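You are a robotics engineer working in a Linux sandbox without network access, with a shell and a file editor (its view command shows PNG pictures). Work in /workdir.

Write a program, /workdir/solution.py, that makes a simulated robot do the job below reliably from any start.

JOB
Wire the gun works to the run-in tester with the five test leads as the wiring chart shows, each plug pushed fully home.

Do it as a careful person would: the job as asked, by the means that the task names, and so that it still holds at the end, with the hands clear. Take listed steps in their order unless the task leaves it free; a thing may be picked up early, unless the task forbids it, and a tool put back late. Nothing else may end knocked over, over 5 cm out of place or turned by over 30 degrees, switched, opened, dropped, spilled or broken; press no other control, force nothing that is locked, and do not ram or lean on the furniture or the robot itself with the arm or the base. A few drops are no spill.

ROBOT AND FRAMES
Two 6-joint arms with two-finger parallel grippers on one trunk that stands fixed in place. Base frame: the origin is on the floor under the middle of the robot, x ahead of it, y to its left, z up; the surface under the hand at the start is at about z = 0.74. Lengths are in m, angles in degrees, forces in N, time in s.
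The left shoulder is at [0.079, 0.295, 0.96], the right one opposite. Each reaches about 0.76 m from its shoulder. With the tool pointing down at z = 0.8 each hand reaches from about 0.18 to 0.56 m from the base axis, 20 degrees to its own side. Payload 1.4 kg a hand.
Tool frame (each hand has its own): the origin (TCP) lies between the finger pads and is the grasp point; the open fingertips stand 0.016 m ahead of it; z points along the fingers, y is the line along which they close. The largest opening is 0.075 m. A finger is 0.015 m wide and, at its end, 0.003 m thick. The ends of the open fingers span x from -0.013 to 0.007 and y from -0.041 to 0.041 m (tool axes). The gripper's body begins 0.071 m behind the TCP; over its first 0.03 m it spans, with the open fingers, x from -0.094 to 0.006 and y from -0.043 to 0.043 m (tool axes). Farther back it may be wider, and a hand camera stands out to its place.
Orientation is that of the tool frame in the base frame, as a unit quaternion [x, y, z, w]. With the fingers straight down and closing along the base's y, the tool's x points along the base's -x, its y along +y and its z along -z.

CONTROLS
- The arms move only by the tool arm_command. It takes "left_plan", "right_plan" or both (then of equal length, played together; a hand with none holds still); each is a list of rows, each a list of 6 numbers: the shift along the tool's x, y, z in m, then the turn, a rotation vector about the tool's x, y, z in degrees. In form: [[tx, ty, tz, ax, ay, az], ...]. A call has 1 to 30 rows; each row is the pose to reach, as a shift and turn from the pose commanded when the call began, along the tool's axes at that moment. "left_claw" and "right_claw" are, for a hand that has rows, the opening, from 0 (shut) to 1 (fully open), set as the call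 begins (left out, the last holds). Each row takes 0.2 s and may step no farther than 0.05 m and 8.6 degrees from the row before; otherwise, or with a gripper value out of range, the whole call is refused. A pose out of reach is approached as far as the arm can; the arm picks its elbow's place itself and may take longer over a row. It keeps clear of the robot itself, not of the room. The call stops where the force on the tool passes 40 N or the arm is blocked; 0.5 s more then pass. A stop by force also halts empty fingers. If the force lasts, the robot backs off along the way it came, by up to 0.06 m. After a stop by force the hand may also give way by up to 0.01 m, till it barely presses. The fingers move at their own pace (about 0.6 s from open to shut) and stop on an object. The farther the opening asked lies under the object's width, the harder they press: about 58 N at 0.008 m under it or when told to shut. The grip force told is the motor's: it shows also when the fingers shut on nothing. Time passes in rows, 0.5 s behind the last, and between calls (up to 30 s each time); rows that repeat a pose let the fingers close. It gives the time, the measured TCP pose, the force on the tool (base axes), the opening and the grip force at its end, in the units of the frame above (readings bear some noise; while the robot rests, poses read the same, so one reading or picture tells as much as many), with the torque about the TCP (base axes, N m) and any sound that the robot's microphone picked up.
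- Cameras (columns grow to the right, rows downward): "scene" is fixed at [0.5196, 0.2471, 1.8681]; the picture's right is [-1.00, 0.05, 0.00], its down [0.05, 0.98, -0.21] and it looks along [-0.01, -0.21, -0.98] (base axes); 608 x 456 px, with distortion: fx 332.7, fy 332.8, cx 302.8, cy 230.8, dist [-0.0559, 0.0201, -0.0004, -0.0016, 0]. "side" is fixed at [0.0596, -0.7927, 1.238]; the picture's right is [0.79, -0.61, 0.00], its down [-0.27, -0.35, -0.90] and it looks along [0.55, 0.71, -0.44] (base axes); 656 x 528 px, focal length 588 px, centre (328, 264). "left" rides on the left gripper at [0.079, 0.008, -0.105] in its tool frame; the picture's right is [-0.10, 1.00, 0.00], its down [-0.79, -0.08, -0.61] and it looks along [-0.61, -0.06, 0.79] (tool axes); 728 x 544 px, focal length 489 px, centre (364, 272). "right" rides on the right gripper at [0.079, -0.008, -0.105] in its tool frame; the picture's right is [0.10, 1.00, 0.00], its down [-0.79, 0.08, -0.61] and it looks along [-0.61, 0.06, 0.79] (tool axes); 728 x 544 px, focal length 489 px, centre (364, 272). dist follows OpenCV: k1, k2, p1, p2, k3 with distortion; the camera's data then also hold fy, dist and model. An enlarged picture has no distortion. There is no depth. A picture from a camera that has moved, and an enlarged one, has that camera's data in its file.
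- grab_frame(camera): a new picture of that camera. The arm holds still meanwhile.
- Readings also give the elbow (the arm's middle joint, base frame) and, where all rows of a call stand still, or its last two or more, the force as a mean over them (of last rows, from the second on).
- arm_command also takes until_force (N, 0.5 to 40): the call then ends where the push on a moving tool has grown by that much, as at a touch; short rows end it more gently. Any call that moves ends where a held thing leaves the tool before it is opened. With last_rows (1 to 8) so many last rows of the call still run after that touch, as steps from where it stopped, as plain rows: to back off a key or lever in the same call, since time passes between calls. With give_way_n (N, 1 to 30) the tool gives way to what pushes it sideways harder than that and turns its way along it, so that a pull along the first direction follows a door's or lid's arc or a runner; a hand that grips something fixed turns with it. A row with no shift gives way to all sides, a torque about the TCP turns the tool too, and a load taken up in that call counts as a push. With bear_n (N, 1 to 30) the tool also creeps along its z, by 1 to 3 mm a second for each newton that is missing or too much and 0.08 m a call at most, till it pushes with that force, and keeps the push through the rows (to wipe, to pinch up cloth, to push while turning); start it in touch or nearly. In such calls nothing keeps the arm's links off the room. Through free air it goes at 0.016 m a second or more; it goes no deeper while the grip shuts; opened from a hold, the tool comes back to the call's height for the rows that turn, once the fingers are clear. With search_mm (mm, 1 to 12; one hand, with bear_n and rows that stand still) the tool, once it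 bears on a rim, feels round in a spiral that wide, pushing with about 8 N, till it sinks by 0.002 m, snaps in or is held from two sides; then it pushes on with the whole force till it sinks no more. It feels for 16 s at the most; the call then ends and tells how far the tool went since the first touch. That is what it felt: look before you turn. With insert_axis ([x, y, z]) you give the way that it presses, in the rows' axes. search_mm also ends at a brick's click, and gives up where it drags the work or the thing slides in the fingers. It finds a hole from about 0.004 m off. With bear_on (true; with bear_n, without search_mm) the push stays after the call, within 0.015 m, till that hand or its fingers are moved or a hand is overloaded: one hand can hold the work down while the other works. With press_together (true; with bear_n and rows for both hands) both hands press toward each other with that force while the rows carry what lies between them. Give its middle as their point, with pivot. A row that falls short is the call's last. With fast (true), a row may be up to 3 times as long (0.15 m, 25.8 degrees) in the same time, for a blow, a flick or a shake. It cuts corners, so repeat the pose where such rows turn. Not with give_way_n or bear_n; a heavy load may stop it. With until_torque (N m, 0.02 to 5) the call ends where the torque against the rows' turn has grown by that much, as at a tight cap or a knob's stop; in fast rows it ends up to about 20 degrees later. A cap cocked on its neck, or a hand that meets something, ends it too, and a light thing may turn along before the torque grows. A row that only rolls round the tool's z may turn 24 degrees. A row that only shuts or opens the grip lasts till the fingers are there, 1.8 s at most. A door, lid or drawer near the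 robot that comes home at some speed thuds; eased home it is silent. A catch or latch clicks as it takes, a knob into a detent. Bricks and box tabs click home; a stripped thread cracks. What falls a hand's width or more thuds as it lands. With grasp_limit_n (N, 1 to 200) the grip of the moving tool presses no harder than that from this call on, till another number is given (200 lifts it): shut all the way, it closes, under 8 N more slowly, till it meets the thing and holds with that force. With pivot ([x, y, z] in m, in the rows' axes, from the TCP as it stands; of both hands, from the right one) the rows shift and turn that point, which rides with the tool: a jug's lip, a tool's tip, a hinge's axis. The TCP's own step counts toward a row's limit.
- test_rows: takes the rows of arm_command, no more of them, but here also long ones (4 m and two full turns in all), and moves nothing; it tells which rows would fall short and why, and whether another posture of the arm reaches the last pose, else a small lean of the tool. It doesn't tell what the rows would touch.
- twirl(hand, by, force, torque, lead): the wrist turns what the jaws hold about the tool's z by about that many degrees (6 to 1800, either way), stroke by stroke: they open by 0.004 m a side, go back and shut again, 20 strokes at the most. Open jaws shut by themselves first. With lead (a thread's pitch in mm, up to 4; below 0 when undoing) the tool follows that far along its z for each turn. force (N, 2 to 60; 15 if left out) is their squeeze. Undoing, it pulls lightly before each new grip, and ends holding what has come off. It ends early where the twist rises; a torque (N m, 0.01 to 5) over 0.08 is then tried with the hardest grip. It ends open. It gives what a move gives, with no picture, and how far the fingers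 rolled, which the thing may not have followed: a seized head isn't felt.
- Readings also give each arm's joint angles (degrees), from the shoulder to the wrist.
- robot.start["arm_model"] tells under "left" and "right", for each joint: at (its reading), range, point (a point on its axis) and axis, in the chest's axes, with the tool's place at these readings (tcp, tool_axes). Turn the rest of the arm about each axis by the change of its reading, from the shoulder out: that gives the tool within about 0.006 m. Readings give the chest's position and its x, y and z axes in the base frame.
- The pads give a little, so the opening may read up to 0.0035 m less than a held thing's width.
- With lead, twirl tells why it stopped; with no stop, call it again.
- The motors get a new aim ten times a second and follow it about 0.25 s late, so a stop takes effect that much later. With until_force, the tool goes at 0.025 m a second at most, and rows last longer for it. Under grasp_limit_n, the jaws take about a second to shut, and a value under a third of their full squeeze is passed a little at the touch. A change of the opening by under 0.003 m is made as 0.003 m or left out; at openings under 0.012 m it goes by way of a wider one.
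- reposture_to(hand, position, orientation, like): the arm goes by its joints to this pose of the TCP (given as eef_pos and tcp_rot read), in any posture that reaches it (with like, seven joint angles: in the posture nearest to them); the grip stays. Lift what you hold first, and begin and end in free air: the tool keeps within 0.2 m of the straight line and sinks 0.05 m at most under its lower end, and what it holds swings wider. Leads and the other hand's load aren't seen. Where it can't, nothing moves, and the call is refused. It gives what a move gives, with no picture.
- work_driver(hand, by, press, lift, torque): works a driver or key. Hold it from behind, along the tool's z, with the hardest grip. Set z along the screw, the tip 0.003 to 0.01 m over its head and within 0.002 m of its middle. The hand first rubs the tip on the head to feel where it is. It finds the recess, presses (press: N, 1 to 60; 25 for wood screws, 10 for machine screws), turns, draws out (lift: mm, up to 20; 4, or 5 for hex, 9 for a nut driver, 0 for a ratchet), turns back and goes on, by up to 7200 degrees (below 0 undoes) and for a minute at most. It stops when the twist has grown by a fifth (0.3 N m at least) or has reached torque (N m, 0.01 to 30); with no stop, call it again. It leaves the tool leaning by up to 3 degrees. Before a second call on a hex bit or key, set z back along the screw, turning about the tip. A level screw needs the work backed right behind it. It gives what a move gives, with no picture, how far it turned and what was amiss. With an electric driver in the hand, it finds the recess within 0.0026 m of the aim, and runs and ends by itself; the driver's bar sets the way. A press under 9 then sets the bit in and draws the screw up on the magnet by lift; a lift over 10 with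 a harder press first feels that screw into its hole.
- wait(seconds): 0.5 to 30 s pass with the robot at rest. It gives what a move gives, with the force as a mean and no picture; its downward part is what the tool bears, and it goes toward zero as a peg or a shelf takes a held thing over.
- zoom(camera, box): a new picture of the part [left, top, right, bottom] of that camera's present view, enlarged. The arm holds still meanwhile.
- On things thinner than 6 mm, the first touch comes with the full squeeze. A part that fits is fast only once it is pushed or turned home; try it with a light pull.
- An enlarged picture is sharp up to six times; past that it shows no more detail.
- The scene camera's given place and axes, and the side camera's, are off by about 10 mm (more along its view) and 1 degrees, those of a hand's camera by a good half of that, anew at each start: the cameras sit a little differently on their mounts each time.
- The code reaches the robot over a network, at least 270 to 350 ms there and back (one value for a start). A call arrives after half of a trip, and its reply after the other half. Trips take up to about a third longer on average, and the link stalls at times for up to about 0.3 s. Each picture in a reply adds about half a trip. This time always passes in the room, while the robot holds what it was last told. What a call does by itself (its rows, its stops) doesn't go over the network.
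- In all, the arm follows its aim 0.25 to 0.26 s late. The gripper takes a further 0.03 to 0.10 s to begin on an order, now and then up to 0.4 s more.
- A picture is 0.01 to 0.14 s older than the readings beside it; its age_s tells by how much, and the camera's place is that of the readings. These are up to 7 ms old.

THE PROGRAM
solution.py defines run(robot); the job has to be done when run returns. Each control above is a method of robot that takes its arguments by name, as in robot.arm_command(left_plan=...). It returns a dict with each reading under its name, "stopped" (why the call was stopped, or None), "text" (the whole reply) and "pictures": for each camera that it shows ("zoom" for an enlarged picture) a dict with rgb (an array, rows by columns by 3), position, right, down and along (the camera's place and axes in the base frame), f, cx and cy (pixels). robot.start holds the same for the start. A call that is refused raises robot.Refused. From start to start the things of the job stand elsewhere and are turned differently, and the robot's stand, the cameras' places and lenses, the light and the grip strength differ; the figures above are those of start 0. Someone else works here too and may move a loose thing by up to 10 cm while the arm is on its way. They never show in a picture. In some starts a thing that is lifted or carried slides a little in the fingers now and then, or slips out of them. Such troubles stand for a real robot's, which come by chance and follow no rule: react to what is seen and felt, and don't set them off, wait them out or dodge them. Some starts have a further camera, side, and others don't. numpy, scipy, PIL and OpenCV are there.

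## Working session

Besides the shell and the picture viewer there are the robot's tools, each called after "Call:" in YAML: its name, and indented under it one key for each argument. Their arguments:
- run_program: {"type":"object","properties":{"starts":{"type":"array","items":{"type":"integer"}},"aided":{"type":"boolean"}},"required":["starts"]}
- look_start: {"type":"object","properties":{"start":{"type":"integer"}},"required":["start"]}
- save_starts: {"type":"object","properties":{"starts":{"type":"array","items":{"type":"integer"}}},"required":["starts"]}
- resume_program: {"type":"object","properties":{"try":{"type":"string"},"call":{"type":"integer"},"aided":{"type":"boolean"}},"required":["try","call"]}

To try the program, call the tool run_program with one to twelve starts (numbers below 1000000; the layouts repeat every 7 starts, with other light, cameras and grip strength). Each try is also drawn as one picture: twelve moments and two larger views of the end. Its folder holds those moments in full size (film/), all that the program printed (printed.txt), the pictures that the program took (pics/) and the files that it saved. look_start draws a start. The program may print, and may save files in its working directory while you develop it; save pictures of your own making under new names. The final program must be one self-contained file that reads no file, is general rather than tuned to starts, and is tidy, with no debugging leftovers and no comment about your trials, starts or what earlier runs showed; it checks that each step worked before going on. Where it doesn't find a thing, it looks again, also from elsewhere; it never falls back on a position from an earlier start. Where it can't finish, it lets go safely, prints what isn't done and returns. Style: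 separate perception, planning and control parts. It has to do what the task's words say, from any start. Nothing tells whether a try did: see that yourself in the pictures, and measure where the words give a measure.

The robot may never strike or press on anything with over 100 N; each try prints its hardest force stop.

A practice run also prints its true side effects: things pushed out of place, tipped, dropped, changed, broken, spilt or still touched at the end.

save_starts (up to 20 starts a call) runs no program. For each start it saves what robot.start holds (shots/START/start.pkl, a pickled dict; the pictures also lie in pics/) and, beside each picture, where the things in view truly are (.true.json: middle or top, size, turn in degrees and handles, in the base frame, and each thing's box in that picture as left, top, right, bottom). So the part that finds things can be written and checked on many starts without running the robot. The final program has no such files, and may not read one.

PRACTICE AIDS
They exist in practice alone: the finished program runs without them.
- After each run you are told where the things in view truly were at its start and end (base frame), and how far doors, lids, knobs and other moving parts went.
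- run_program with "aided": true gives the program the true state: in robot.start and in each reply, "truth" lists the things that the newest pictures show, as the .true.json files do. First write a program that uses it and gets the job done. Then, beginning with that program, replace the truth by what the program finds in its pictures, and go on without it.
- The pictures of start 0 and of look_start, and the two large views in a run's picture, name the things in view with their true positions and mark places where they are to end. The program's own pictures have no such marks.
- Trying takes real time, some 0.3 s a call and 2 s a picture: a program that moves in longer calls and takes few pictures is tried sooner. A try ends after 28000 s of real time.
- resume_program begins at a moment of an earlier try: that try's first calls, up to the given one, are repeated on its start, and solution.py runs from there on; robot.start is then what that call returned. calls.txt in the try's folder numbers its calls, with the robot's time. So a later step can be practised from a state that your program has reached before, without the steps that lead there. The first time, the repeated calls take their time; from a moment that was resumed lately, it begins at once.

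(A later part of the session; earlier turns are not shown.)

```bash
cd /workdir; cat src/g_plan.py src/h_arm.py
```

```text
# =============================================================================
# Planning
# A plug goes into its socket held from behind. One that lies the wrong way for
# that is first taken from its pin's end and dragged round.
# =============================================================================

GRASP_OPENING = 0.028
HOVER = 0.055
HARDEST_PUSH = 25.0
HAND_POINTS = np.concatenate(gripper_parts(GRASP_OPENING))
DRAG_RISE = 0.025
DRAG_RUN_IN = 0.14
TRAIL = 0.12                # the way over which a dragged lead swings in behind its plug
CROWDED = 0.03              # the share of the fingers' room that other leads may take up
OUTER_CORNER = np.array([0.30, 0.53])
LEAD_REACH = 0.40           # how far from a seated end the other one may be taken


class Grip:
    """A way to hold a lying plug; `tool` is the tool's pose in the plug's frame."""

    def __init__(self, reverse, tilt):
        self.reverse, self.tilt = reverse, tilt
        sine, cosine = np.sin(np.radians(tilt)), np.cos(np.radians(tilt))
        behind = 0.015 + (-0.008 if reverse else 0.022) * sine
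        above = 0.015 * cosine + 0.006 * sine - PLUG_RADIUS + 0.002
        self.swing = 115.0 - 0.58 * tilt        # how far the hand can face away from its arm's bearing
        self.tool = pose([-behind, 0, above], tool_rotation(180 * reverse, tilt))

    def on(self, plug):
        """The tool's pose at a lying plug. For plugging in, it follows a tail that the lead holds up."""
        pitch = pitch_of(plug[:, 0])
        return pitched(level(plug), pitch if self is PLUGGING_GRIP and pitch > 6 else 0) @ self.tool


PLUGGING_GRIP = Grip(False, 33)
DRAGGING_GRIPS = [Grip(reverse, tilt) for tilt in (3, 12, 22, -8, 33) for reverse in (True, False)]


def can_take(bench, arm, plug, grip, margin=0.008):
    """Whether the hand can come down on a plug without touching the fixtures."""
    tools = [shifted(grip.on(plug), rise * Z) for rise in (0.0, HOVER / 2, HOVER)]
    return (all(arm.kinematics.reaches(tool, 600 * margin) for tool in tools[::2])
            and bench.clearance(np.concatenate([apply(tool, HAND_POINTS) for tool in tools])).min() > margin)


def plugging_pose(arm, socket):
    """The plug's pose in a socket, rolled as suits the arm best, and the joints' room there."""
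    def room(plug):
        joints = arm.kinematics.solve(plug @ PLUGGING_GRIP.tool)
        if joints is None:
            return -90.0
        jacobian = arm.kinematics.jacobian(joints, inverse(PLUGGING_GRIP.tool)[:3, 3])
        aim = joints + np.degrees(jacobian[:3].T @ plug[:3, 0] * HARDEST_PUSH / JOINT_STIFFNESS)
        return min(arm.kinematics.room(joints), arm.kinematics.room(aim) + 5.0)

    rolls = sorted(range(-40, 41, 5), key=abs)
    plugs = [rolled(socket, roll) for roll in rolls]
    rooms = [room(plug) for plug in plugs]
    best = int(np.argmax(np.minimum(rooms, 15.0) - 0.1 * np.abs(rolls)))
    return plugs[best], rooms[best]


def able_arms(arms, socket):
    """The arms that can push a plug into a socket, the one with more room first."""
    rooms = {arm: plugging_pose(arm, socket)[1] for arm in arms}
    return [arm for arm in sorted(arms, key=rooms.get, reverse=True) if rooms[arm] > 4.0]


def plan_plugging(bench, colour, plugs, takers):
    """An arm and a plug that it can take from behind as it lies, or None."""
    for plug in sorted(plugs, key=lambda plug: bench.crowding(colour, plug)):
        for arm in takers:
            if bench.crowding(colour, plug) < CROWDED and all(
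                    can_take(bench, arm, plug @ pose(rotation=yawed(off)), PLUGGING_GRIP, 0.006) for off in (-4, 4)):
                return arm, plug
    return None


def trailing(heading, way):
    """The heading that a plug has once it has been dragged along a straight way."""
    off = np.radians(wrap(heading - yaw_of(way.T)))
    left = 2 * np.arctan(np.tan(off / 2) * np.exp(-np.linalg.norm(way, axis=-1) / TRAIL))
    return heading + np.degrees(left - off)


def drag_poses(arm, grip, plug, corners):
    """The held plug's poses along a path, turned after its lead as far as the wrist allows.

    The last pose is turned on toward the arm's bearing, as the plug will spring back a little.
    """
    place, heading = plug[:2, 3], yaw_of(plug[:, 0])
    facing = 180 * grip.reverse
    heading = facing + arm.kinematics.bearing(place) + wrap(heading - facing - arm.kinematics.bearing(place))
    poses = []
    for number, corner in enumerate(corners, 1):
        count = int(np.linalg.norm(corner - place) / 0.07) + 1
        way = (corner - place) / count
        for steps_left in reversed(range(count)):
            place, heading = place + way, trailing(heading, way)
            bearing = arm.kinematics.bearing(place)
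            if number == len(corners) and not steps_left:
                heading += np.clip(wrap(bearing - heading), -25, 25)
            held = np.clip(heading, facing + bearing - grip.swing, facing + bearing + grip.swing)
            poses.append(pose([*place, plug[2, 3] + DRAG_RISE], yawed(held)))
    return poses


def rate_drags(bench, colour, plug, goal, within, taker):
    """Two-legged paths that leave a plug where that arm can take it from behind, best first."""
    x, y, angle = (values.ravel() for values in np.meshgrid(
        np.arange(0.27, 0.56, 0.02), np.arange(-0.56, 0.57, 0.02), np.radians(np.arange(0, 360, 15))))
    ends = np.c_[x, y]
    turns = ends - DRAG_RUN_IN * np.c_[np.cos(angle), np.sin(angle)]
    headings = trailing(trailing(yaw_of(plug[:, 0]), turns - plug[:2, 3]), ends - turns)
    margin = PLUGGING_GRIP.swing - np.abs(wrap(headings - taker.kinematics.bearing(ends)))
    axes = np.c_[np.cos(np.radians(headings)), np.sin(np.radians(headings))]
    to_leads, to_edge = bench.room_to_leads(), bench.room_to_edge()
    room = np.min([bench.at(to_leads, ends + along * axes) for along in (0.01, -0.015, -0.04)], axis=0)
    good = (margin > 15) & (bench.at(to_edge, ends) > 0.06) & (bench.at(to_edge, turns) > 0.02)
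    good &= (room > 0.012) & (np.linalg.norm(ends - taker.kinematics.points[0, :2], axis=1) < 0.52)
    to_goal = np.linalg.norm(ends - goal[:2], axis=1)
    good &= to_goal < within
    to_fixtures = bench.clearance(bench.places(0.035))
    for along, aside in product((0.03, -0.03, -0.09, -0.14), (-0.047, 0.047)):
        good &= bench.at(to_fixtures, ends + along * axes + aside * axes[:, ::-1] * [-1, 1]) > 0.015
    for anchor in bench.anchors(colour):
        good &= np.linalg.norm(np.stack([ends, turns]) - anchor, axis=-1).max(0) < LEAD_REACH
    crossed = bench.at(to_leads, np.linspace(plug[:2, 3], ends, 20)[3:]) < 0.015
    cost = (np.linalg.norm(turns - plug[:2, 3], axis=1) + 0.7 * to_goal
            - 0.005 * np.minimum(margin, 45) - 5.0 * np.minimum(room, 0.045) + 0.4 * crossed.mean(0)
            + 0.001 * np.abs(wrap(headings - np.degrees(angle))))
    return [(cost[i], turns[i], ends[i], headings[i]) for i in np.flatnonzero(good)[np.argsort(cost[good])]]


def possible_holds(bench, arms, plug):
    return [(arm, grip) for arm in arms
            for grip in [grip for grip in DRAGGING_GRIPS if can_take(bench, arm, plug, grip)][:2]]


def drag_along(bench, holds, plug, corners):
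    """The drag along these corners as (arm, plug, grip, poses), if one of the holds can make it."""
    for arm, grip in holds:
        poses = drag_poses(arm, grip, plug, corners)
        points = np.concatenate([apply(held @ grip.tool, HAND_POINTS) for held in poses])
        if (bench.clearance(points).min() > 0.012 and can_take(bench, arm, shifted(poses[-1], -DRAG_RISE * Z), grip, 0.005)
                and all(arm.kinematics.reaches(held @ grip.tool, 3.0) for held in poses)):
            return arm, plug, grip, poses
    return None


def plan_drag(bench, colour, plugs, arms, takers, goal, within=np.inf):
    """The best drag that leaves one of the plugs near a goal and ready for one of the takers, or None."""
    plans = []
    for plug in plugs:
        holds = possible_holds(bench, arms, plug)
        for taker in takers if holds else []:
            for cost, corner, end, heading in rate_drags(bench, colour, plug, goal, within, taker)[:300]:
                serves = all(can_take(bench, taker, pose([*end, plug[2, 3]], yawed(heading + off)),
                                      PLUGGING_GRIP) for off in (-8, 8))
                plan = drag_along(bench, holds, plug, (corner, end)) if serves else None
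                if plan is not None:
                    plans.append((cost + 2.0 * bench.crowding(colour, plug), plan))
                    break
    return min(plans, key=lambda rated: rated[0])[1] if plans else None


def plan_pull(bench, colour, plug, stretches, arms):
    """A drag by the lead itself, which draws an awkward or hidden plug into the open; or None."""
    x, y = np.meshgrid(np.arange(0.26, 0.56, 0.02), np.arange(-0.56, 0.57, 0.02))
    ends = np.c_[x.ravel(), y.ravel()]
    ends = ends[bench.at(bench.room_to_edge(), ends) > 0.04]
    to_leads = bench.room_to_leads(colour)
    for stretch, beyond in stretches[:40]:
        holds = possible_holds(bench, arms, stretch)
        stuck = (stretch if plug is None else plug)[:2, 3]
        drawn = np.linalg.norm(ends - stuck, axis=1) - (0.0 if plug is None else beyond)
        landing = np.c_[ends + beyond * unit(stuck - ends), np.full(len(ends), stretch[2, 3])]
        worth = (np.minimum(drawn, 0.1) + np.minimum(bench.clearance(landing), 0.1)
                 + 2.0 * np.minimum(bench.at(to_leads, landing), 0.04)
                 - 0.1 * np.linalg.norm(ends - stretch[:2, 3], axis=1))
        worth[drawn < 0.04] = -np.inf
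        for anchor in bench.anchors(colour):
            worth[np.linalg.norm(ends - anchor, axis=1) > LEAD_REACH + 0.04 - beyond] = -np.inf
        for i in np.argsort(-worth)[:100] if holds else []:
            plan = drag_along(bench, holds, stretch, [ends[i]]) if worth[i] > -np.inf else None
            if plan is not None:
                return plan
    return None


def stuck_plugs(bench, colour, plugs, arms):
    """The plugs that lie too close to a fixture or to other leads to be taken."""
    return [plug for plug in plugs if bench.crowding(colour, plug) > CROWDED or not possible_holds(bench, arms, plug)]


def plan_drawing_out(bench, colour, plugs, arms):
    """A drag to the outer corner of the bench, which draws a lead away from the fixtures; or None."""
    plugs = sorted(plugs, key=lambda plug: -abs(plug[1, 3]))
    for plug in plugs:
        corner = OUTER_CORNER * [1, np.sign(plugs[0][1, 3])]
        if np.linalg.norm(plug[:2, 3] - corner) > 0.16:
            if plan := plan_drag(bench, colour, [plug], arms, arms, corner, 0.1):
                return plan
    return None


def plan_unplugging(bench, colour, kind, arms):
    """An arm to pull a plug out, and a free place far out to the side to lay it; or None."""
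    socket, anchors = bench.socket(colour, kind), bench.anchors(colour, kind)
    lies_at = 2 * socket[:2, 3] - anchors[0] if anchors else np.r_[PLACES[bench.lead(colour)], [socket[:2, 3]]].mean(0)
    side = 1 if lies_at[1] > socket[1, 3] else -1
    places = [pose([x, side * y, bench.height + PLUG_RADIUS], yawed(side * 70))
              for x, y in product(np.arange(0.26, 0.41, 0.02), np.arange(-0.1, OUTER_CORNER[1], 0.02))
              if all(np.linalg.norm([x, side * y] - anchor) < LEAD_REACH for anchor in anchors)]
    to_leads = bench.room_to_leads()

    def worth(place):
        return side * place[1, 3] + 20 * min(bench.at(to_leads, apply(place, PLUG_MIDDLE)), 0.035)

    for place, arm in product(sorted(places, key=worth, reverse=True), able_arms(arms, socket)):
        if can_take(bench, arm, place, PLUGGING_GRIP):
            return arm, place
    return None


def first_end(bench, colour):
    """The panel to plug into next: while both are open, the one nearer to the lead."""
    middle = PLACES[bench.lead(colour)].mean(0) if bench.lead(colour).any() else np.zeros(2)
    return min(bench.open_ends(colour), key=lambda kind: np.linalg.norm(bench.socket(colour, kind)[:2, 3] - middle))


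def choose_lead(bench, colours):
    """Of these leads, the one whose plugs lie nearest the way of all the others."""
    front = np.mean([panel[:3, 3] for panel in bench.panels.values()], axis=0) - 0.3 * X

    def rank(colour):
        plugs = [plug for _, plug in bench.loose_plugs(colour)]
        missing = len(bench.open_ends(colour)) - len(plugs)
        return missing + sum(np.linalg.norm(plug[:3, 3] - front) + bench.crowding(colour, plug)
                             for plug in plugs) / max(len(plugs), 1)

    return min(colours, key=rank)

# =============================================================================
# Control: one arm
# =============================================================================

TRAVEL_HEIGHT = 0.86
HELD_BACK = 0.018           # a hand this far from its command has met something
FREE_LAG = 0.007            # what friction and sag leave between them in free air
TWIST = 8.0


class Setback(Exception):
    """A step that went wrong; a new look and a new plan may mend it."""


class Arm:
    """One arm: its readings, corrected by its model, and straight moves to true poses."""

    def __init__(self, robot, hand):
        start = robot.start
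        chest = pose(start["chest position"],
                     Rotation.from_matrix(np.array(start["chest axes"]).T).as_matrix())
        self.robot, self.hand = robot, hand
        self.side = 1 if hand == "left" else -1
        self.kinematics = Kinematics(start["arm_model"][hand], chest)
        self.joints, self.swing = self.kinematics.home, 0.0
        self.note(start)
        self.commanded = self.read
        camera = reported_camera(start["pictures"][hand])
        self.model = HandModel(self.kinematics, inverse(self.read) @ camera)
        self.frame = start["pictures"][hand]
        self.balance = np.ones(3)
        self.sounds = ""

    def note(self, reply):
        def reading(name):
            return np.array(reply[f"{self.hand}_{name}"], float)

        joints = reading("joint angles")[self.kinematics.used]
        self.swing = float(np.clip(self.swing + (joints[0] - self.joints[0]) / 0.25, -1, 1))
        self.joints = joints
        self.read = pose(reading("eef_pos"), Rotation.from_quat(reading("tcp_rot")).as_matrix())
        self.gap = float(reading("finger_gap"))
        self.force = reading("wrist_force")

    @property
    def pose(self):
        """Where the tool truly is."""
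        return self.model.correction(self.joints, self.swing) @ self.read

    @property
    def lag(self):
        return np.linalg.norm(self.commanded[:3, 3] - self.read[:3, 3])

    def play(self, commands, opening=None, **options):
        """Commands these poses one after another; False where the robot stopped on the way."""
        if opening is not None:
            options[f"{self.hand}_claw"] = float(np.clip(opening / FULL_OPENING, 0, 1))
        while commands:
            steps = [inverse(self.commanded) @ command for command in commands[:30]]
            rows = [[*step[:3, 3], *np.degrees(turn_vector(step[:3, :3]))] for step in steps]
            rows = np.array(list(takewhile(lambda row: np.linalg.norm(row[3:]) < 160, rows))).tolist()
            reply = self.robot.arm_command(**{f"{self.hand}_plan": rows}, **options)
            self.note(reply)
            self.sounds += "".join(line for line in reply["text"].splitlines() if line.startswith("heard"))
            self.commanded, commands = commands[len(rows) - 1], commands[len(rows):]
            fell_short = "out of reach" in reply["text"] and self.lag > FREE_LAG
            failed = reply["stopped"] or fell_short and (commands or self.lag > HELD_BACK)
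            if failed or fell_short:
                self.commanded = self.read
            if failed:
                return False
        return True

    def path(self, targets, speed):
        """Commands that go through true poses, straight if the joints allow; None out of reach."""
        kinematics, commands = self.kinematics, [self.commanded]
        joints = kinematics.solve(self.commanded, self.joints)
        joints = self.joints if joints is None else joints
        least_room = min(0.0, kinematics.room(joints) - 3.0)
        for target in targets:
            end = kinematics.solve(target)
            if end is not None:
                target = inverse(self.model.correction(end)) @ target
                end = kinematics.solve(target, end)
            if kinematics.room(end) < least_room:
                return None
            leg = line(commands[-1], target, speed)
            if not kinematics.follows(leg, joints, least_room):
                leg = kinematics.sweep(joints, end)
                if min(frame[2, 3] for frame in leg) < min(commands[-1][2, 3], target[2, 3]) - 0.012:
                    return None
            commands, joints = commands + leg, end
        return commands[1:] + commands[-1:]

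    def move(self, *targets, speed=0.22, opening=None, **options):
        commands = self.path(targets, speed)
        if commands is None:
            raise Setback(f"the {self.hand} hand cannot reach its goal")
        if not self.play(commands, opening, **options):
            raise Setback(f"the {self.hand} hand was stopped on its way")
        self.give_way()
        if self.lag > FREE_LAG:         # a stop leaves the robot's own command a little off this one
            self.commanded = self.read

    def give_way(self):
        """Takes the strain off a hand that is held back; tells whether it was."""
        if self.lag < HELD_BACK:
            return False
        self.play(line(self.commanded, self.read, 0.15) + [self.read])
        if self.lag > FREE_LAG:
            self.commanded = self.read
        return True

    def raised(self, frame, height=TRAVEL_HEIGHT):
        """The pose over a frame at a height, tilted if that is what it takes to get there."""
        over = shifted(frame, max(height - frame[2, 3], 0.0) * Z)
        options = [pose(over[:3, 3], tool_rotation(*(tool_angles(over[:3, :3]) + tilt * Y)))
                   for tilt in (0, -10, 10, -20, 20)]
        return next((option for option in options if self.kinematics.reaches(option, 2.0)), over)

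    def travel(self, target, opening=None):
        """Goes up, over and down to a pose, by way of an easy posture if need be."""
        start = [self.raised(self.pose)] if self.pose[2, 3] < TRAVEL_HEIGHT - 0.005 else []
        end = [self.raised(target), target] if target[2, 3] < TRAVEL_HEIGHT - 0.005 else [target]
        middle = ((start or [self.pose])[0][:3, 3] + end[0][:3, 3]) / 2
        easy = pose(middle, tool_rotation(self.kinematics.bearing(middle)))
        self.move(*(start + end if self.path(start + end, 0.22) else start + [easy] + end), opening=opening)

    def steer(self, target, share=1.0):
        """Turns the joints by just what lies between the tool and a true pose nearby."""
        tool = self.kinematics.chain(self.joints)[0]
        joints = self.kinematics.solve(tool @ inverse(self.pose) @ target, self.joints)
        if joints is None or not self.shift_aim([share * (joints - self.joints)], 3.0) or self.give_way():
            raise Setback(f"the {self.hand} hand is held back")

    def press(self, point, axis, force, advance=0.0):
        """Pushes a point of the tool along an axis, twisting to and fro against binding, and eases off.

        The joints are springs, so each is aimed ahead by just what the force will bend it.
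        """
        jacobian = self.kinematics.jacobian(self.joints, point)
        bend = np.degrees(jacobian[:3].T @ axis * force / JOINT_STIFFNESS)
        twist = np.linalg.solve(jacobian, np.r_[0, 0, 0, TWIST * axis])
        ahead = np.degrees(np.linalg.solve(jacobian, np.r_[advance * axis, 0, 0, 0]))
        self.shift_aim([ahead + bend + way * twist for way in (1, -1, 1, -1)] + [ahead], 6.0)

    def shift_aim(self, steps, pace):
        """Aims the joints at each of these steps from their present aim, at a pace in degrees a row."""
        def tool(joints):
            return self.kinematics.chain(joints)[0]

        aim = self.kinematics.solve(tool(self.joints) @ inverse(self.read) @ self.commanded, self.joints)
        if aim is None:
            raise Setback(f"the {self.hand} arm is at the end of its reach")
        base, commands = self.commanded @ inverse(tool(aim)), []
        lowest, highest = (self.kinematics.limits + [2.0, -2.0]).T
        aims = [aim] + [np.clip(aim + step, np.minimum(lowest, aim), np.maximum(highest, aim)) for step in steps]
        for start, end in zip(aims, aims[1:]):
            change = pose_error(tool(end), tool(start))
            rows = max(int(max(np.degrees(np.linalg.norm(change[3:])), 200 * np.linalg.norm(change[:3])) / pace) + 1, 2)
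            commands += [base @ tool(joints) for joints in np.linspace(start, end, rows + 1)[1:]]
        return self.play(commands + commands[-1:])

    def settle(self, target, tolerance=0.001, rounds=3):
        """Works off what friction and sag leave between the tool and a target."""
        for number in range(rounds):
            if np.linalg.norm(target[:3, 3] - self.pose[:3, 3]) < tolerance:
                break
            self.steer(target, 0.8 if number else 1.0)

    def set_fingers(self, opening):
        return self.play([self.commanded] * 2, opening)

    def withdraw(self):
        """Lets go of whatever is held and rises clear of the bench."""
        self.set_fingers(max(self.gap, GRASP_OPENING))
        self.move(self.raised(self.pose))

    def shoot(self, point=None, width=180):
        """A picture, or an enlarged one of so many pixels round a point."""
        if point is None:
            return Shot(self, self.robot.grab_frame(camera=self.hand)["pictures"][self.hand])
        whole = np.array(self.frame["rgb"].shape[1::-1])
        size = whole * width / whole[0]
        middle = View(self.frame, self.pose @ self.model.mount, 1.0).project(point)
        corner = np.clip(middle - size / 2, 0, whole - size)
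        reply = self.robot.zoom(camera=self.hand, box=[int(edge) for edge in (*corner, *(corner + size))])
        return Shot(self, reply["pictures"]["zoom"])

    def view(self, shot):
        return View(shot.picture, self.model.camera(shot), self.balance)

    def look(self, point=None, width=180):
        """A view in which the hand itself is hidden."""
        view = self.view(self.shoot(point, width))
        for part in gripper_parts(self.gap)[:-1]:
            view.hide(part, self.pose)
        view.hidden = cv2.dilate(view.hidden, np.ones((3, 3)), iterations=round(view.focal / 400))
        return view

    def viewpoint(self, point, rotation, distance, row=140.0):
        """The tool pose that has a point at this distance and row, midway across the picture."""
        sight = self.model.mount[:3, :3] @ unit(np.array([0.0, row - self.frame["cy"], self.frame["f"]]))
        return pose(point - rotation @ (self.model.mount[:3, 3] + distance * sight), rotation)
```

```bash
cd /workdir; cat src/e_bench.py src/c_plugs.py src/i_survey.py
```

```text
# =============================================================================
# Perception: the bench and what is on it
# =============================================================================

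CELL = 0.002
PLACES = np.stack(np.meshgrid(np.arange(0.14, 0.8, CELL), np.arange(-0.72, 0.72, CELL), indexing="ij"), -1)
UNSEEN, BARE, OTHER = -3, -2, -1        # a cell holds one of these, or the number of a lead
PANEL_BOXES = {"tester": [((0.0, -0.119, -SOCKET_HEIGHT), (0.100, 0.119, 0.035))],
               "gun works": [((0.0, -0.119, -SOCKET_HEIGHT), (0.030, 0.119, 0.035)),
                             ((0.03, -0.119, -SOCKET_HEIGHT), (0.120, 0.119, 0.050))]}
CHART_BOX = ((0.15, -0.27, -SOCKET_HEIGHT), (0.36, 0.27, 0.31))         # from between the panels
ROBOT_BOX = ((-0.3, -0.36, 0.0), (0.132, 0.36, 1.0))
STRAND_STEP = 0.005
SEATED_PLUG_BOX = ((-0.05, -0.008, -0.008), (0.0, 0.008, 0.008))


class Bench:
    """The fixtures, the plugs that are home, and what the latest views show of the loose leads."""

    def __init__(self, panels, wiring):
        self.panels, self.wiring = panels, wiring
        self.height = np.mean([panel[2, 3] for panel in panels.values()]) - SOCKET_HEIGHT
        self.seated = set()
        self.top, self.floor = np.zeros((2, *PLACES.shape[:2]), np.uint8)
        self.forget()

    def forget(self):
        """Drops the views, once a lead may have moved."""
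        self.cells = np.full(PLACES.shape[:2], UNSEEN)
        self.views, self.found, self.scanned = [], {}, set()

    def socket(self, colour, kind):
        return self.panels[kind] @ pose(SOCKET_OFFSETS[self.wiring[colour][kind]] * Y)

    def open_ends(self, colour):
        return [kind for kind in self.panels if (colour, kind) not in self.seated]

    def anchors(self, colour, besides=None):
        """Where the lead comes out of its seated plugs, on the map."""
        return [apply(self.socket(colour, kind), -0.05 * X)[:2] for kind in self.panels
                if kind != besides and (colour, kind) in self.seated]

    def obstacles(self):
        """Boxes, as (frame, low, high), round all that stands fast on the bench."""
        between = pose(np.mean([panel[:3, 3] for panel in self.panels.values()], axis=0),
                       self.panels["tester"][:3, :3])
        return ([(panel, *box) for kind, panel in self.panels.items() for box in PANEL_BOXES[kind]]
                + [(self.socket(*end), *SEATED_PLUG_BOX) for end in self.seated] + [(between, *CHART_BOX)])

    def clearance(self, points):
        """How far points lie from the fixtures and from the robot's body."""
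        return np.min([box_distance(points, *box) for box in [*self.obstacles(), (np.eye(4), *ROBOT_BOX)]], axis=0)

    def places(self, rise):
        return np.dstack([PLACES, np.full(PLACES.shape[:2], self.height + rise)])

    def screen(self, view):
        """Hides the fixtures in a view, so that their paint is not taken for a lead."""
        for frame, low, high in self.obstacles():
            view.hide(lattice(box_corners(np.subtract(low, 0.002), np.add(high, 0.002)), (8, 8, 8)), frame)
        return view

    def absorb(self, view):
        """Enters a view in the map."""
        self.views.append(self.screen(view))
        _, saturation, value = view.hsv.transpose(2, 0, 1)
        shown = np.where((saturation < 0.2) & (value > 0.17), BARE, OTHER)
        for number, colour in enumerate(LEAD_COLOURS):
            shown[lead_mask(view, colour)] = number
        shown[view.hidden > 0] = UNSEEN
        places = self.places(0.002)
        pixels = np.float32(np.clip(view.project(places) - 0.5, -10, 10000))
        cells = cv2.remap(np.int16(shown), pixels[..., 0], pixels[..., 1], cv2.INTER_NEAREST,
                          borderMode=cv2.BORDER_CONSTANT, borderValue=UNSEEN)
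        seen = (cells != UNSEEN) & (unit(view.camera[:3, 3] - places)[..., 2] > 0.5)
        self.cells[seen] = cells[seen]

    def outline_top(self):
        """Widens the bench top to take in all large bare patches, less the strips of floor at its edges."""
        plain = cv2.morphologyEx(np.uint8(self.cells == BARE), cv2.MORPH_OPEN, np.ones((15, 15)))
        _, parts, stats, _ = cv2.connectedComponentsWithStats(plain)
        wide = (parts > 0) & (stats[parts, cv2.CC_STAT_AREA] * CELL ** 2 > 0.008)
        wide &= cv2.blur(np.float32(wide), (121, 1), borderType=cv2.BORDER_CONSTANT) > 0.45
        if wide.any():
            cv2.fillConvexPoly(self.top, cv2.convexHull(cv2.findNonZero(wide | self.top)), 1)
        covered = np.uint8((self.cells > BARE) & (self.room_to_edge() < 0.04))
        for strip in (np.ones((5, 41)), np.ones((41, 5))):
            self.floor |= cv2.morphologyEx(covered, cv2.MORPH_OPEN, strip, borderValue=0)
        self.floor[wide] = 0
        self.top[self.floor > 0] = 0

    @staticmethod
    def at(chart, points):
        """A map's values at points."""
        index = np.rint((np.asarray(points)[..., :2] - PLACES[0, 0]) / CELL).astype(int)
        return chart[tuple(np.moveaxis(np.clip(index, 0, np.array(chart.shape) - 1), -1, 0))]

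    def room_to_edge(self):
        return CELL * cv2.distanceTransform(np.pad(self.top, 1), cv2.DIST_L2, 5)[1:-1, 1:-1]

    def lead(self, colour):
        """The cells that a lead lies on."""
        return (self.cells == list(LEAD_COLOURS).index(colour)) & (self.room_to_edge() > 0.008)

    def leads(self, besides=None):
        return np.any([self.lead(colour) for colour in LEAD_COLOURS if colour != besides], axis=0)

    def room_to_leads(self, besides=None):
        """Each cell's distance from the leads and from what is unknown."""
        taken = cv2.medianBlur(np.uint8(self.cells == UNSEEN), 5) | self.leads(besides) | (self.top == 0)
        return CELL * cv2.distanceTransform(np.uint8(taken == 0), cv2.DIST_L2, 5)

    def loose_plugs(self, colour, least_match=0.55):
        """The lead's plugs that the views show lying on the bench, as (match, pose), best first."""
        for number, view in enumerate(self.views):
            if (number, colour) not in self.found:
                self.found[number, colour] = find_plugs(view, colour, self.places(PLUG_RADIUS))
        to_edge = self.room_to_edge()
        plugs = [fit for number in range(len(self.views)) for fit in self.found[number, colour]
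                 if self.at(to_edge, apply(fit[1], PLUG_MIDDLE)) > 0.003]
        return distinct_plugs(plugs, least_match)[:len(self.open_ends(colour))]

    def crowding(self, colour, plug):
        """The share of the fingers' room beside a plug that other leads and its twin take up."""
        beside = apply(plug, lattice(box_corners((-0.03, -0.017, 0), (-0.004, 0.017, 0)), (14, 18, 1)))
        taken = self.at(self.leads(colour), beside)
        for _, twin in self.loose_plugs(colour):
            if twin is not plug:
                taken |= box_distance(beside, twin, (-BODY_LENGTH, 0, -0.01), (0, 0, 0.01)) < PLUG_RADIUS
        return taken.mean()

    def lead_under(self, colour, kind):
        """The other lead that passes close under a lead's socket, if any does."""
        near = np.linalg.norm(PLACES - self.socket(colour, kind)[:2, 3], axis=-1) < 0.045
        cells = {other: (self.lead(other) & near).sum() for other in LEAD_COLOURS if other != colour}
        return max(cells, key=cells.get) if max(cells.values()) > 8 else None

    def way_along(self, colour, start):
        """For each cell of a lead, the least length of lead that can lie between it and a point."""
        own = self.lead(colour)
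        straight = np.linalg.norm(PLACES - start, axis=-1)
        band = cv2.dilate(np.uint8(own), np.ones((7, 7)))
        reached = np.uint8(own & (straight < straight[own].min() + CELL))
        way = np.zeros(own.shape)
        for step in range(round(LEAD_LENGTH / CELL)):
            kernel = cv2.getStructuringElement(cv2.MORPH_CROSS if step % 2 else cv2.MORPH_RECT, (3, 3))
            grown = cv2.dilate(reached, kernel) & band
            way[grown > reached] = straight[own].min() + step * CELL
            reached = grown
        return np.maximum(way, straight)

    def strand(self, colour, plug):
        """Points along the lead from a loose plug's tail on, as far as it can be followed."""
        near = cv2.GaussianBlur(np.float32(self.lead(colour)), (0, 0), 1.0)
        heading, bends = yaw_of(-plug[:, 0]), np.arange(-30, 31, 5)
        points = list(apply(plug, np.outer(np.arange(-0.04 + STRAND_STEP, -0.041, -STRAND_STEP), X))[:, :2])
        while len(points) * STRAND_STEP < LEAD_LENGTH / 2:
            ways = np.array([yawed(heading + bend)[:2, 0] for bend in bends])
            cover = self.at(near, points[-1] + np.arange(0.002, 0.024, 0.002)[:, None, None] * ways).mean(0)
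            best = np.argmax(cover - 0.002 * np.abs(bends))
            if cover[best] < 0.08:
                break
            points.append(points[-1] + STRAND_STEP * ways[best])
            heading += bends[best]
        return np.array(points)

    def runs_onto_fixture(self, colour, plug):
        """Whether the lead, followed from a plug, passes out of sight at one of the fixtures."""
        points = self.strand(colour, plug)
        beyond = np.r_[points[-1] + 0.03 * unit(points[-1] - points[-2]), self.height + SOCKET_HEIGHT]
        return len(points) * STRAND_STEP < 0.15 and any(
            box_distance(beyond, panel, *box) < 0.022 for kind, panel in self.panels.items() for box in PANEL_BOXES[kind])

    def free_stretches(self, colour, plug):
        """Places where the fingers can pinch a lead, as poses like a plug's.

        Each comes with the length of lead from there to the loose end, the shortest first.
        """
        own = self.lead(colour)
        if own.sum() < 30:
            return []
        beyond = np.full(own.shape, LEAD_LENGTH / 2)
        free = own & (self.room_to_leads(colour) > 0.014)
        for anchor in self.anchors(colour):
            beyond = np.maximum(LEAD_LENGTH - 0.05 - self.way_along(colour, anchor), 0.05)
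        for anchor in chain(*map(self.anchors, self.wiring)):
            free &= np.linalg.norm(PLACES - anchor, axis=-1) > 0.065
        for _, other in self.loose_plugs(colour):
            free &= np.linalg.norm(PLACES - apply(other, PLUG_MIDDLE)[:2], axis=-1) > 0.035
            for number, point in enumerate([] if plug is None else self.strand(colour, other)):
                length = 0.035 + number * STRAND_STEP
                beyond[np.linalg.norm(PLACES - point, axis=-1) < 0.006] = length if other is plug else LEAD_LENGTH - length
        free &= beyond < 0.36
        stretches = []
        for point, length in sorted(zip(PLACES[free], beyond[free]), key=lambda place: place[1]):
            stretch = lead_stretch(PLACES[own], point, self.height)
            if stretch is not None and all(np.linalg.norm(stretch[:3, 3] - other[:3, 3]) > 0.015
                                           for other, _ in stretches):
                stretches.append((stretch, length))
        return stretches

# =============================================================================
# Perception: leads and plugs
# A plug's frame: origin in the middle of the body's front face, x along the pin.
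# =============================================================================

LEAD_COLOURS = {            # hue, hue tolerance, least saturation
    "brown": (20.0, 8.0, 0.28),
    "blue": (-136.0, 9.0, 0.40),
    "green": (132.0, 16.0, 0.26),
    "red": (1.5, 8.0, 0.38),
    "yellow": (44.0, 11.0, 0.38),
}
LEAD_LENGTH = 0.53
PLUG_RADIUS = 0.007
PIN_LENGTH = 0.014
BODY_LENGTH = 0.0332
PLUG_MIDDLE = -0.014 * X
OUTLINE_POINTS = 90


def tube(sections, squareness):
    """Vertices of a body along x, from (x, half width) sections."""
    angles = (np.arange(24) + 0.5) * np.pi / 12
    ring = np.c_[0 * angles, np.cos(angles), np.sin(angles)]
    ring /= ((np.abs(ring) ** squareness).sum(1) ** (1 / squareness))[:, None]
    return np.concatenate([x * X + half_width * ring for x, half_width in sections])


PLUG_BODY = tube([(0.0, 0.00613), (-0.0012, 0.00715), (-0.0289, 0.00715), (-BODY_LENGTH, 0.0049)], 3.7)
PLUG_TAIL = tube([(-BODY_LENGTH, 0.0027), (-0.047, 0.0017)], 2.0)


def lead_mask(view, colour):
    """Where the picture has a lead's colour."""
    centre, tolerance, least = LEAD_COLOURS[colour]
    hue, saturation, value = view.hsv.transpose(2, 0, 1)
    return (np.abs(wrap(hue - centre)) < tolerance) & (saturation > least) & (value > 0.11)


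def plug_outline(view, plug):
    """Points of the body on its outline in the picture, with the outward normals there."""
    pixels = view.project(PLUG_BODY, plug)
    corners = cv2.convexHull(pixels.astype(np.float32), returnPoints=False).ravel()
    following = np.roll(corners, -1)
    sides = pixels[following] - pixels[corners]
    ends = np.cumsum(np.linalg.norm(sides, axis=1))
    places = (np.arange(OUTLINE_POINTS) + 0.5) * ends[-1] / OUTLINE_POINTS
    side = np.searchsorted(ends, places)
    left = ((ends[side] - places) / np.linalg.norm(sides[side], axis=1))[:, None]
    points = PLUG_BODY[corners[side]] * left + PLUG_BODY[following[side]] * (1 - left)
    return points, unit(sides[side][:, ::-1] * [1, -1])


def plug_evidence(view, colour):
    """1 where the picture has the lead's colour, 0 where it may be covered, -1 elsewhere."""
    others = np.any([lead_mask(view, other) for other in LEAD_COLOURS if other != colour], axis=0)
    return np.float32(np.where(others | (view.hidden > 0), 0, np.where(lead_mask(view, colour), 1, -1)))


def plug_match(view, evidence, plug):
    """How well a plug at this pose explains the evidence, 1 at best."""
    body, tail = view.project(PLUG_BODY, plug), view.project(PLUG_TAIL, plug)
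    margin = 0.0035 * view.scale(plug[:3, 3])
    both = np.r_[body, tail]
    low = np.maximum(np.floor(both.min(0) - margin), 0).astype(int)
    high = np.maximum(np.ceil(both.max(0) + margin), 0).astype(int)
    patch = evidence[low[1]:high[1], low[0]:high[0]]
    if not patch.size:
        return 0.0
    inside = np.zeros(patch.shape, np.uint8)
    paint_hull(inside, body - low)
    paint_hull(inside, tail - low)
    around = (cv2.distanceTransform(1 - inside, cv2.DIST_L2, 3) < margin) & (inside == 0)
    area = sum(cv2.contourArea(cv2.convexHull(np.float32(part))) for part in (body, tail))
    return (patch[inside > 0].sum() - 0.8 * (patch[around] > 0).sum()) / area


def plug_edges(view, colour, plug, reach):
    """Outline points paired with the edges of the lead's colour found within a reach of them."""
    points, normals = plug_outline(view, plug)
    scale = view.scale(plug[:3, 3])
    steps = np.linspace(-reach, reach, 41) * scale
    pixels = view.project(points, plug)
    profiles = sample(view.tones, pixels[:, None] + steps[:, None] * normals[:, None])
    slopes = np.linalg.norm(np.nan_to_num(np.gradient(profiles, axis=1)), axis=2)
    rise = strongest_rise(np.cumsum(slopes, axis=1) - slopes / 2, steps)
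    found = pixels + np.nan_to_num(rise)[:, None] * normals
    sides = found[:, None] + max(0.0005 * scale, 1.8) * np.array([[-1], [1]]) * normals[:, None]
    inside, outside = np.nan_to_num(sample(view.tones, sides)).transpose(1, 0, 2)
    hue, saturation, _ = cv2.cvtColor(inside[None] ** 2 / 255, cv2.COLOR_RGB2HSV)[0].T
    good = np.isfinite(rise) & (np.linalg.norm(inside - outside, axis=1) > 1.0)
    good &= (np.abs(wrap(hue - LEAD_COLOURS[colour][0])) < LEAD_COLOURS[colour][1] + 6) & (saturation > 0.15)
    good &= sample(np.float32(view.hidden), sides).max(1) < 0.5
    return points[good], found[good], normals[good], max(0.00015 * scale, 0.5)


def fit_plug(views, colour, guess, doubt, reaches=(0.003, 0.0018, 0.001)):
    """The pose that lays the plug's outline on the views, and the share of it that agrees."""
    change = np.zeros(6)
    for reach in reaches:
        plug = guess @ small_pose(change)
        edges = [plug_edges(view, colour, plug, reach) for view in views]

        def misses(values):
            moved = guess @ small_pose(values)
            return np.concatenate([((view.project(points, moved) - found) * normals).sum(1) / error
                                   for view, (points, found, normals, error) in zip(views, edges)])

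        if sum(len(points) for points, *_ in edges) < 8:
            return guess, 0.0
        change = robust_fit(misses, change, np.array(doubt), 1.5)
    return guess @ small_pose(change), (np.abs(misses(change)) < 2.0).sum() / (OUTLINE_POINTS * len(views))


def plug_gap(view, colour, socket):
    """How far a plug stands out from a socket; None where the view shows no plug there."""
    evidence, fits = plug_evidence(view, colour), []
    for roll in range(-45, 45, 15):
        plugs = [rolled(socket @ pose(-gap * X), roll) for gap in np.arange(0, 0.012, 0.002)]
        rough = max(plugs, key=lambda plug: plug_match(view, evidence, plug))
        fits.append(fit_plug([view], colour, rough, (0.003, 0.0003, 0.0003, 0.2, 0.02, 0.02)))
    plug, share = max(fits, key=lambda fit: fit[1])
    note("gap", 0, round(share, 2), round(plug_match(view, evidence, plug), 2), pose_error(inverse(socket) @ plug, np.eye(4)))
    return -(inverse(socket) @ plug)[0, 3] if share > 0.3 and plug_match(view, evidence, plug) > 0.2 else None


def find_plugs(view, colour, places, pitches=(0,)):
    """The plugs of one lead that lie on a level grid of places in this view, as (match, pose)."""
    evidence = plug_evidence(view, colour)
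    top_view = np.nan_to_num(sample(np.maximum(evidence, 0), view.project(places)))
    top_view *= np.linalg.norm(places - view.camera[:3, 3], axis=-1) < 0.55
    blobs = cv2.GaussianBlur(top_view, (0, 0), 2.5) - cv2.GaussianBlur(top_view, (0, 0), 9)
    peaks = np.argwhere((blobs == ndimage.maximum_filter(blobs, 11)) & (blobs > 0.28))
    plugs = []
    for (row, column), pitch in product(sorted(peaks, key=lambda peak: -blobs[tuple(peak)])[:5], pitches):
        def lying(yaw, slide):
            return pitched(pose(places[row, column], yawed(yaw)) @ pose(slide * X - PLUG_MIDDLE), pitch)

        def match(plug):
            return plug_match(view, evidence, plug)

        axis = max(range(0, 360, 12), key=lambda yaw: match(lying(yaw, 0.0)))
        for yaw in (axis, axis + 180):
            rough = max((lying(yaw, slide) for slide in np.arange(-0.009 - 0.0005 * pitch, 0.01, 0.003)), key=match)
            plug, _ = fit_plug([view], colour, rough, (0.005, 0.005, 0.0001, 0.002, 0.002, 0.2))
            plugs.append((match(plug), plug))
    return plugs


def distinct_plugs(plugs, least_match):
    """The best match at each place, best first."""
    distinct = []
    for match, plug in sorted(plugs, key=lambda fit: -fit[0]):
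        middle = apply(plug, PLUG_MIDDLE)
        if match > least_match and all(np.linalg.norm(middle - apply(other, PLUG_MIDDLE)) > 0.014
                                       for _, other in distinct):
            distinct.append((match, plug))
    return distinct


def lead_stretch(points, near, height):
    """Where points of a lead form a single strand near a place, a pose that grips take it by."""
    nearest = points[np.argmin(np.linalg.norm(points - near, axis=1))]
    strand = points[np.linalg.norm(points - nearest, axis=1) < 0.018]
    if len(strand) < 12 or np.linalg.norm(nearest - near) > 0.02:
        return None
    spreads, axes = np.linalg.eigh(np.cov(strand.T))
    if spreads[0] > 0.0022 ** 2 or spreads[1] < 0.008 ** 2:
        return None
    return pose([*strand.mean(0), height + PLUG_RADIUS - 0.002], yawed(yaw_of(axes[:, 1]))) @ pose(-PLUG_MIDDLE)

# =============================================================================
# Control: getting to know the bench
# =============================================================================

OWN_PANEL = {"left": "tester", "right": "gun works"}
OWN_VIEWS = ((0, 25, 0, 0.22), (0, 5, 0, 0.25), (50, 20, 0, 0.26), (50, 35, -20, 0.26), (0, 38, -20, 0.25),
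             (-30, 30, 25, 0.27), (-65, 35, 0, 0.30), (-55, 15, 0, 0.27))
ACROSS_VIEWS = ((-45, 25, -5, 0.29), (-25, 30, -15, 0.26), (0, 30, -35, 0.25), (15, 10, -30, 0.27))
CHART_MIDDLE = np.array([0.24, 0.03, 0.125])        # from between the panels
CHART_VIEWS = ((-5, 0.46, 0, 0), (-5, 0.46, 0, -0.05), (-5, 0.46, 0, 0.05), (-20, 0.42, 0.04, 0),
               (0, 0.40, -0.05, -0.03), (-10, 0.36, 0.05, 0.03))       # heading, distance, aside, rise


class Unfinished(Exception):
    """A step that cannot be carried through."""


def park(arm):
    arm.travel(pose([0.27, arm.side * 0.46, 0.95], tool_rotation(0)))


def discover_panel(arm, kind):
    for x, y in ((0.40, 0.13), (0.33, 0.13), (0.40, 0.0), (0.40, 0.26), (0.40, -0.1), (0.30, 0.0)):
        arm.move(pose([x, arm.side * y, 0.93], tool_rotation(0, 25)), opening=FULL_OPENING)
        shot = arm.shoot()
        arm.balance = colour_balance(shot.picture["rgb"])
        panel = locate_panel(arm.view(shot), kind)
        if panel is not None:
            return level(panel)
    raise Unfinished(f"the {kind} was not found")


def tour_panels(arm, panels):
    """Pictures of both panels from many postures, with the panels as the camera saw them."""
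    shots, sightings = [], []
    for kind in sorted(panels, key=lambda kind: kind != OWN_PANEL[arm.hand]):
        for heading, tilt, lean, distance in OWN_VIEWS if kind == OWN_PANEL[arm.hand] else ACROSS_VIEWS:
            rotation = panels[kind][:3, :3] @ tool_rotation(arm.side * heading, tilt, arm.side * lean)
            target = arm.viewpoint(panels[kind][:3, 3], rotation, distance, row=130)
            if arm.path([target], 0.22):
                arm.move(target)
                shots.append((arm.shoot(), kind))
    arm.balance = np.median([colour_balance(shot.picture["rgb"]) for shot, _ in shots], axis=0)
    for shot, kind in shots:
        view = arm.view(shot)
        panel = sight_panel(view, kind, panels[kind])
        if panel is not None:
            sightings.append((shot, kind, inverse(view.camera) @ panel))
    fingers = np.percentile([shot.picture["rgb"] for shot, _ in shots], 85, axis=0)
    fingertips = find_fingertips(View(dict(shots[0][0].picture, rgb=fingers), np.eye(4), 1.0))
    if len(sightings) < 5 or fingertips is None:
        raise Unfinished(f"the {arm.hand} camera could not be set against the panels")
    return sightings, (shots[0][0], fingertips)


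def survey(arms):
    """Finds both panels and their labels, and learns from them how each arm's readings are off."""
    panels, sightings, fingertips = {}, [], []
    park(arms["left"])
    for hand in ("right", "left"):
        panels[OWN_PANEL[hand]] = discover_panel(arms[hand], OWN_PANEL[hand])
        if hand == "right":
            park(arms[hand])
    for hand in HANDS:
        seen, tips = tour_panels(arms[hand], panels)
        sightings += seen
        fingertips.append(tips)
        park(arms[hand])
    calibrate({hand: arm.model for hand, arm in arms.items()}, panels, sightings, fingertips)
    views = [(kind, arms[shot.hand].view(shot), seen) for shot, kind, seen in sightings]
    return panels, {kind: read_labels([(view, view.camera @ seen) for shown, view, seen in views if shown == kind])
                    for kind in panels}


def read_chart(arms, panels, labels):
    """Looks at the chart from one place after another until it is clear which lead goes where."""
    middle = np.mean([panel[:3, 3] for panel in panels.values()], axis=0) + CHART_MIDDLE
    readings = []
    for arm in arms.values():
        for heading, distance, aside, rise in CHART_VIEWS:
            target = arm.viewpoint(middle + [0, aside, rise], tool_rotation(arm.side * heading, 58), distance, 125)
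            if arm.path([target], 0.22):
                arm.move(target, opening=FULL_OPENING)
                readings.append(read_rows(arm.look()))
                if wiring := match_names(readings, labels):
                    park(arm)
                    return wiring
        park(arm)
    raise Unfinished("the wiring chart could not be read")


SCAN_POSES = ((0.26, 0.42, 0.94, 0, -10, 0.075), (0.37, 0.48, 0.97, 0, 0, 0.0),     # x, y, z, heading,
              (0.45, 0.40, 0.96, 0, 8, 0.075), (0.38, 0.16, 0.97, 0, 0, 0.0),       # tilt, opening
              (0.28, 0.10, 0.94, 0, -10, 0.075))
SEARCH_POSES = ((0.40, 0.03, 0.89, -15, 12, 0.075), (0.41, 0.19, 0.89, 15, 12, 0.075),
                (0.50, 0.30, 0.92, -40, 0, 0.075), (0.33, 0.30, 0.90, -60, -10, 0.075))


def scan(arm, bench, poses):
    """Looks over the arm's half of the bench from these poses."""
    for x, y, z, heading, tilt, opening in poses:
        target = pose([x, arm.side * y, z], tool_rotation(arm.side * heading, tilt))
        if arm.kinematics.reaches(target):
            arm.travel(target, opening=opening)
            bench.absorb(arm.look())
    if poses is SCAN_POSES:
        bench.outline_top()
    bench.scanned.add((arm.hand, poses))
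```

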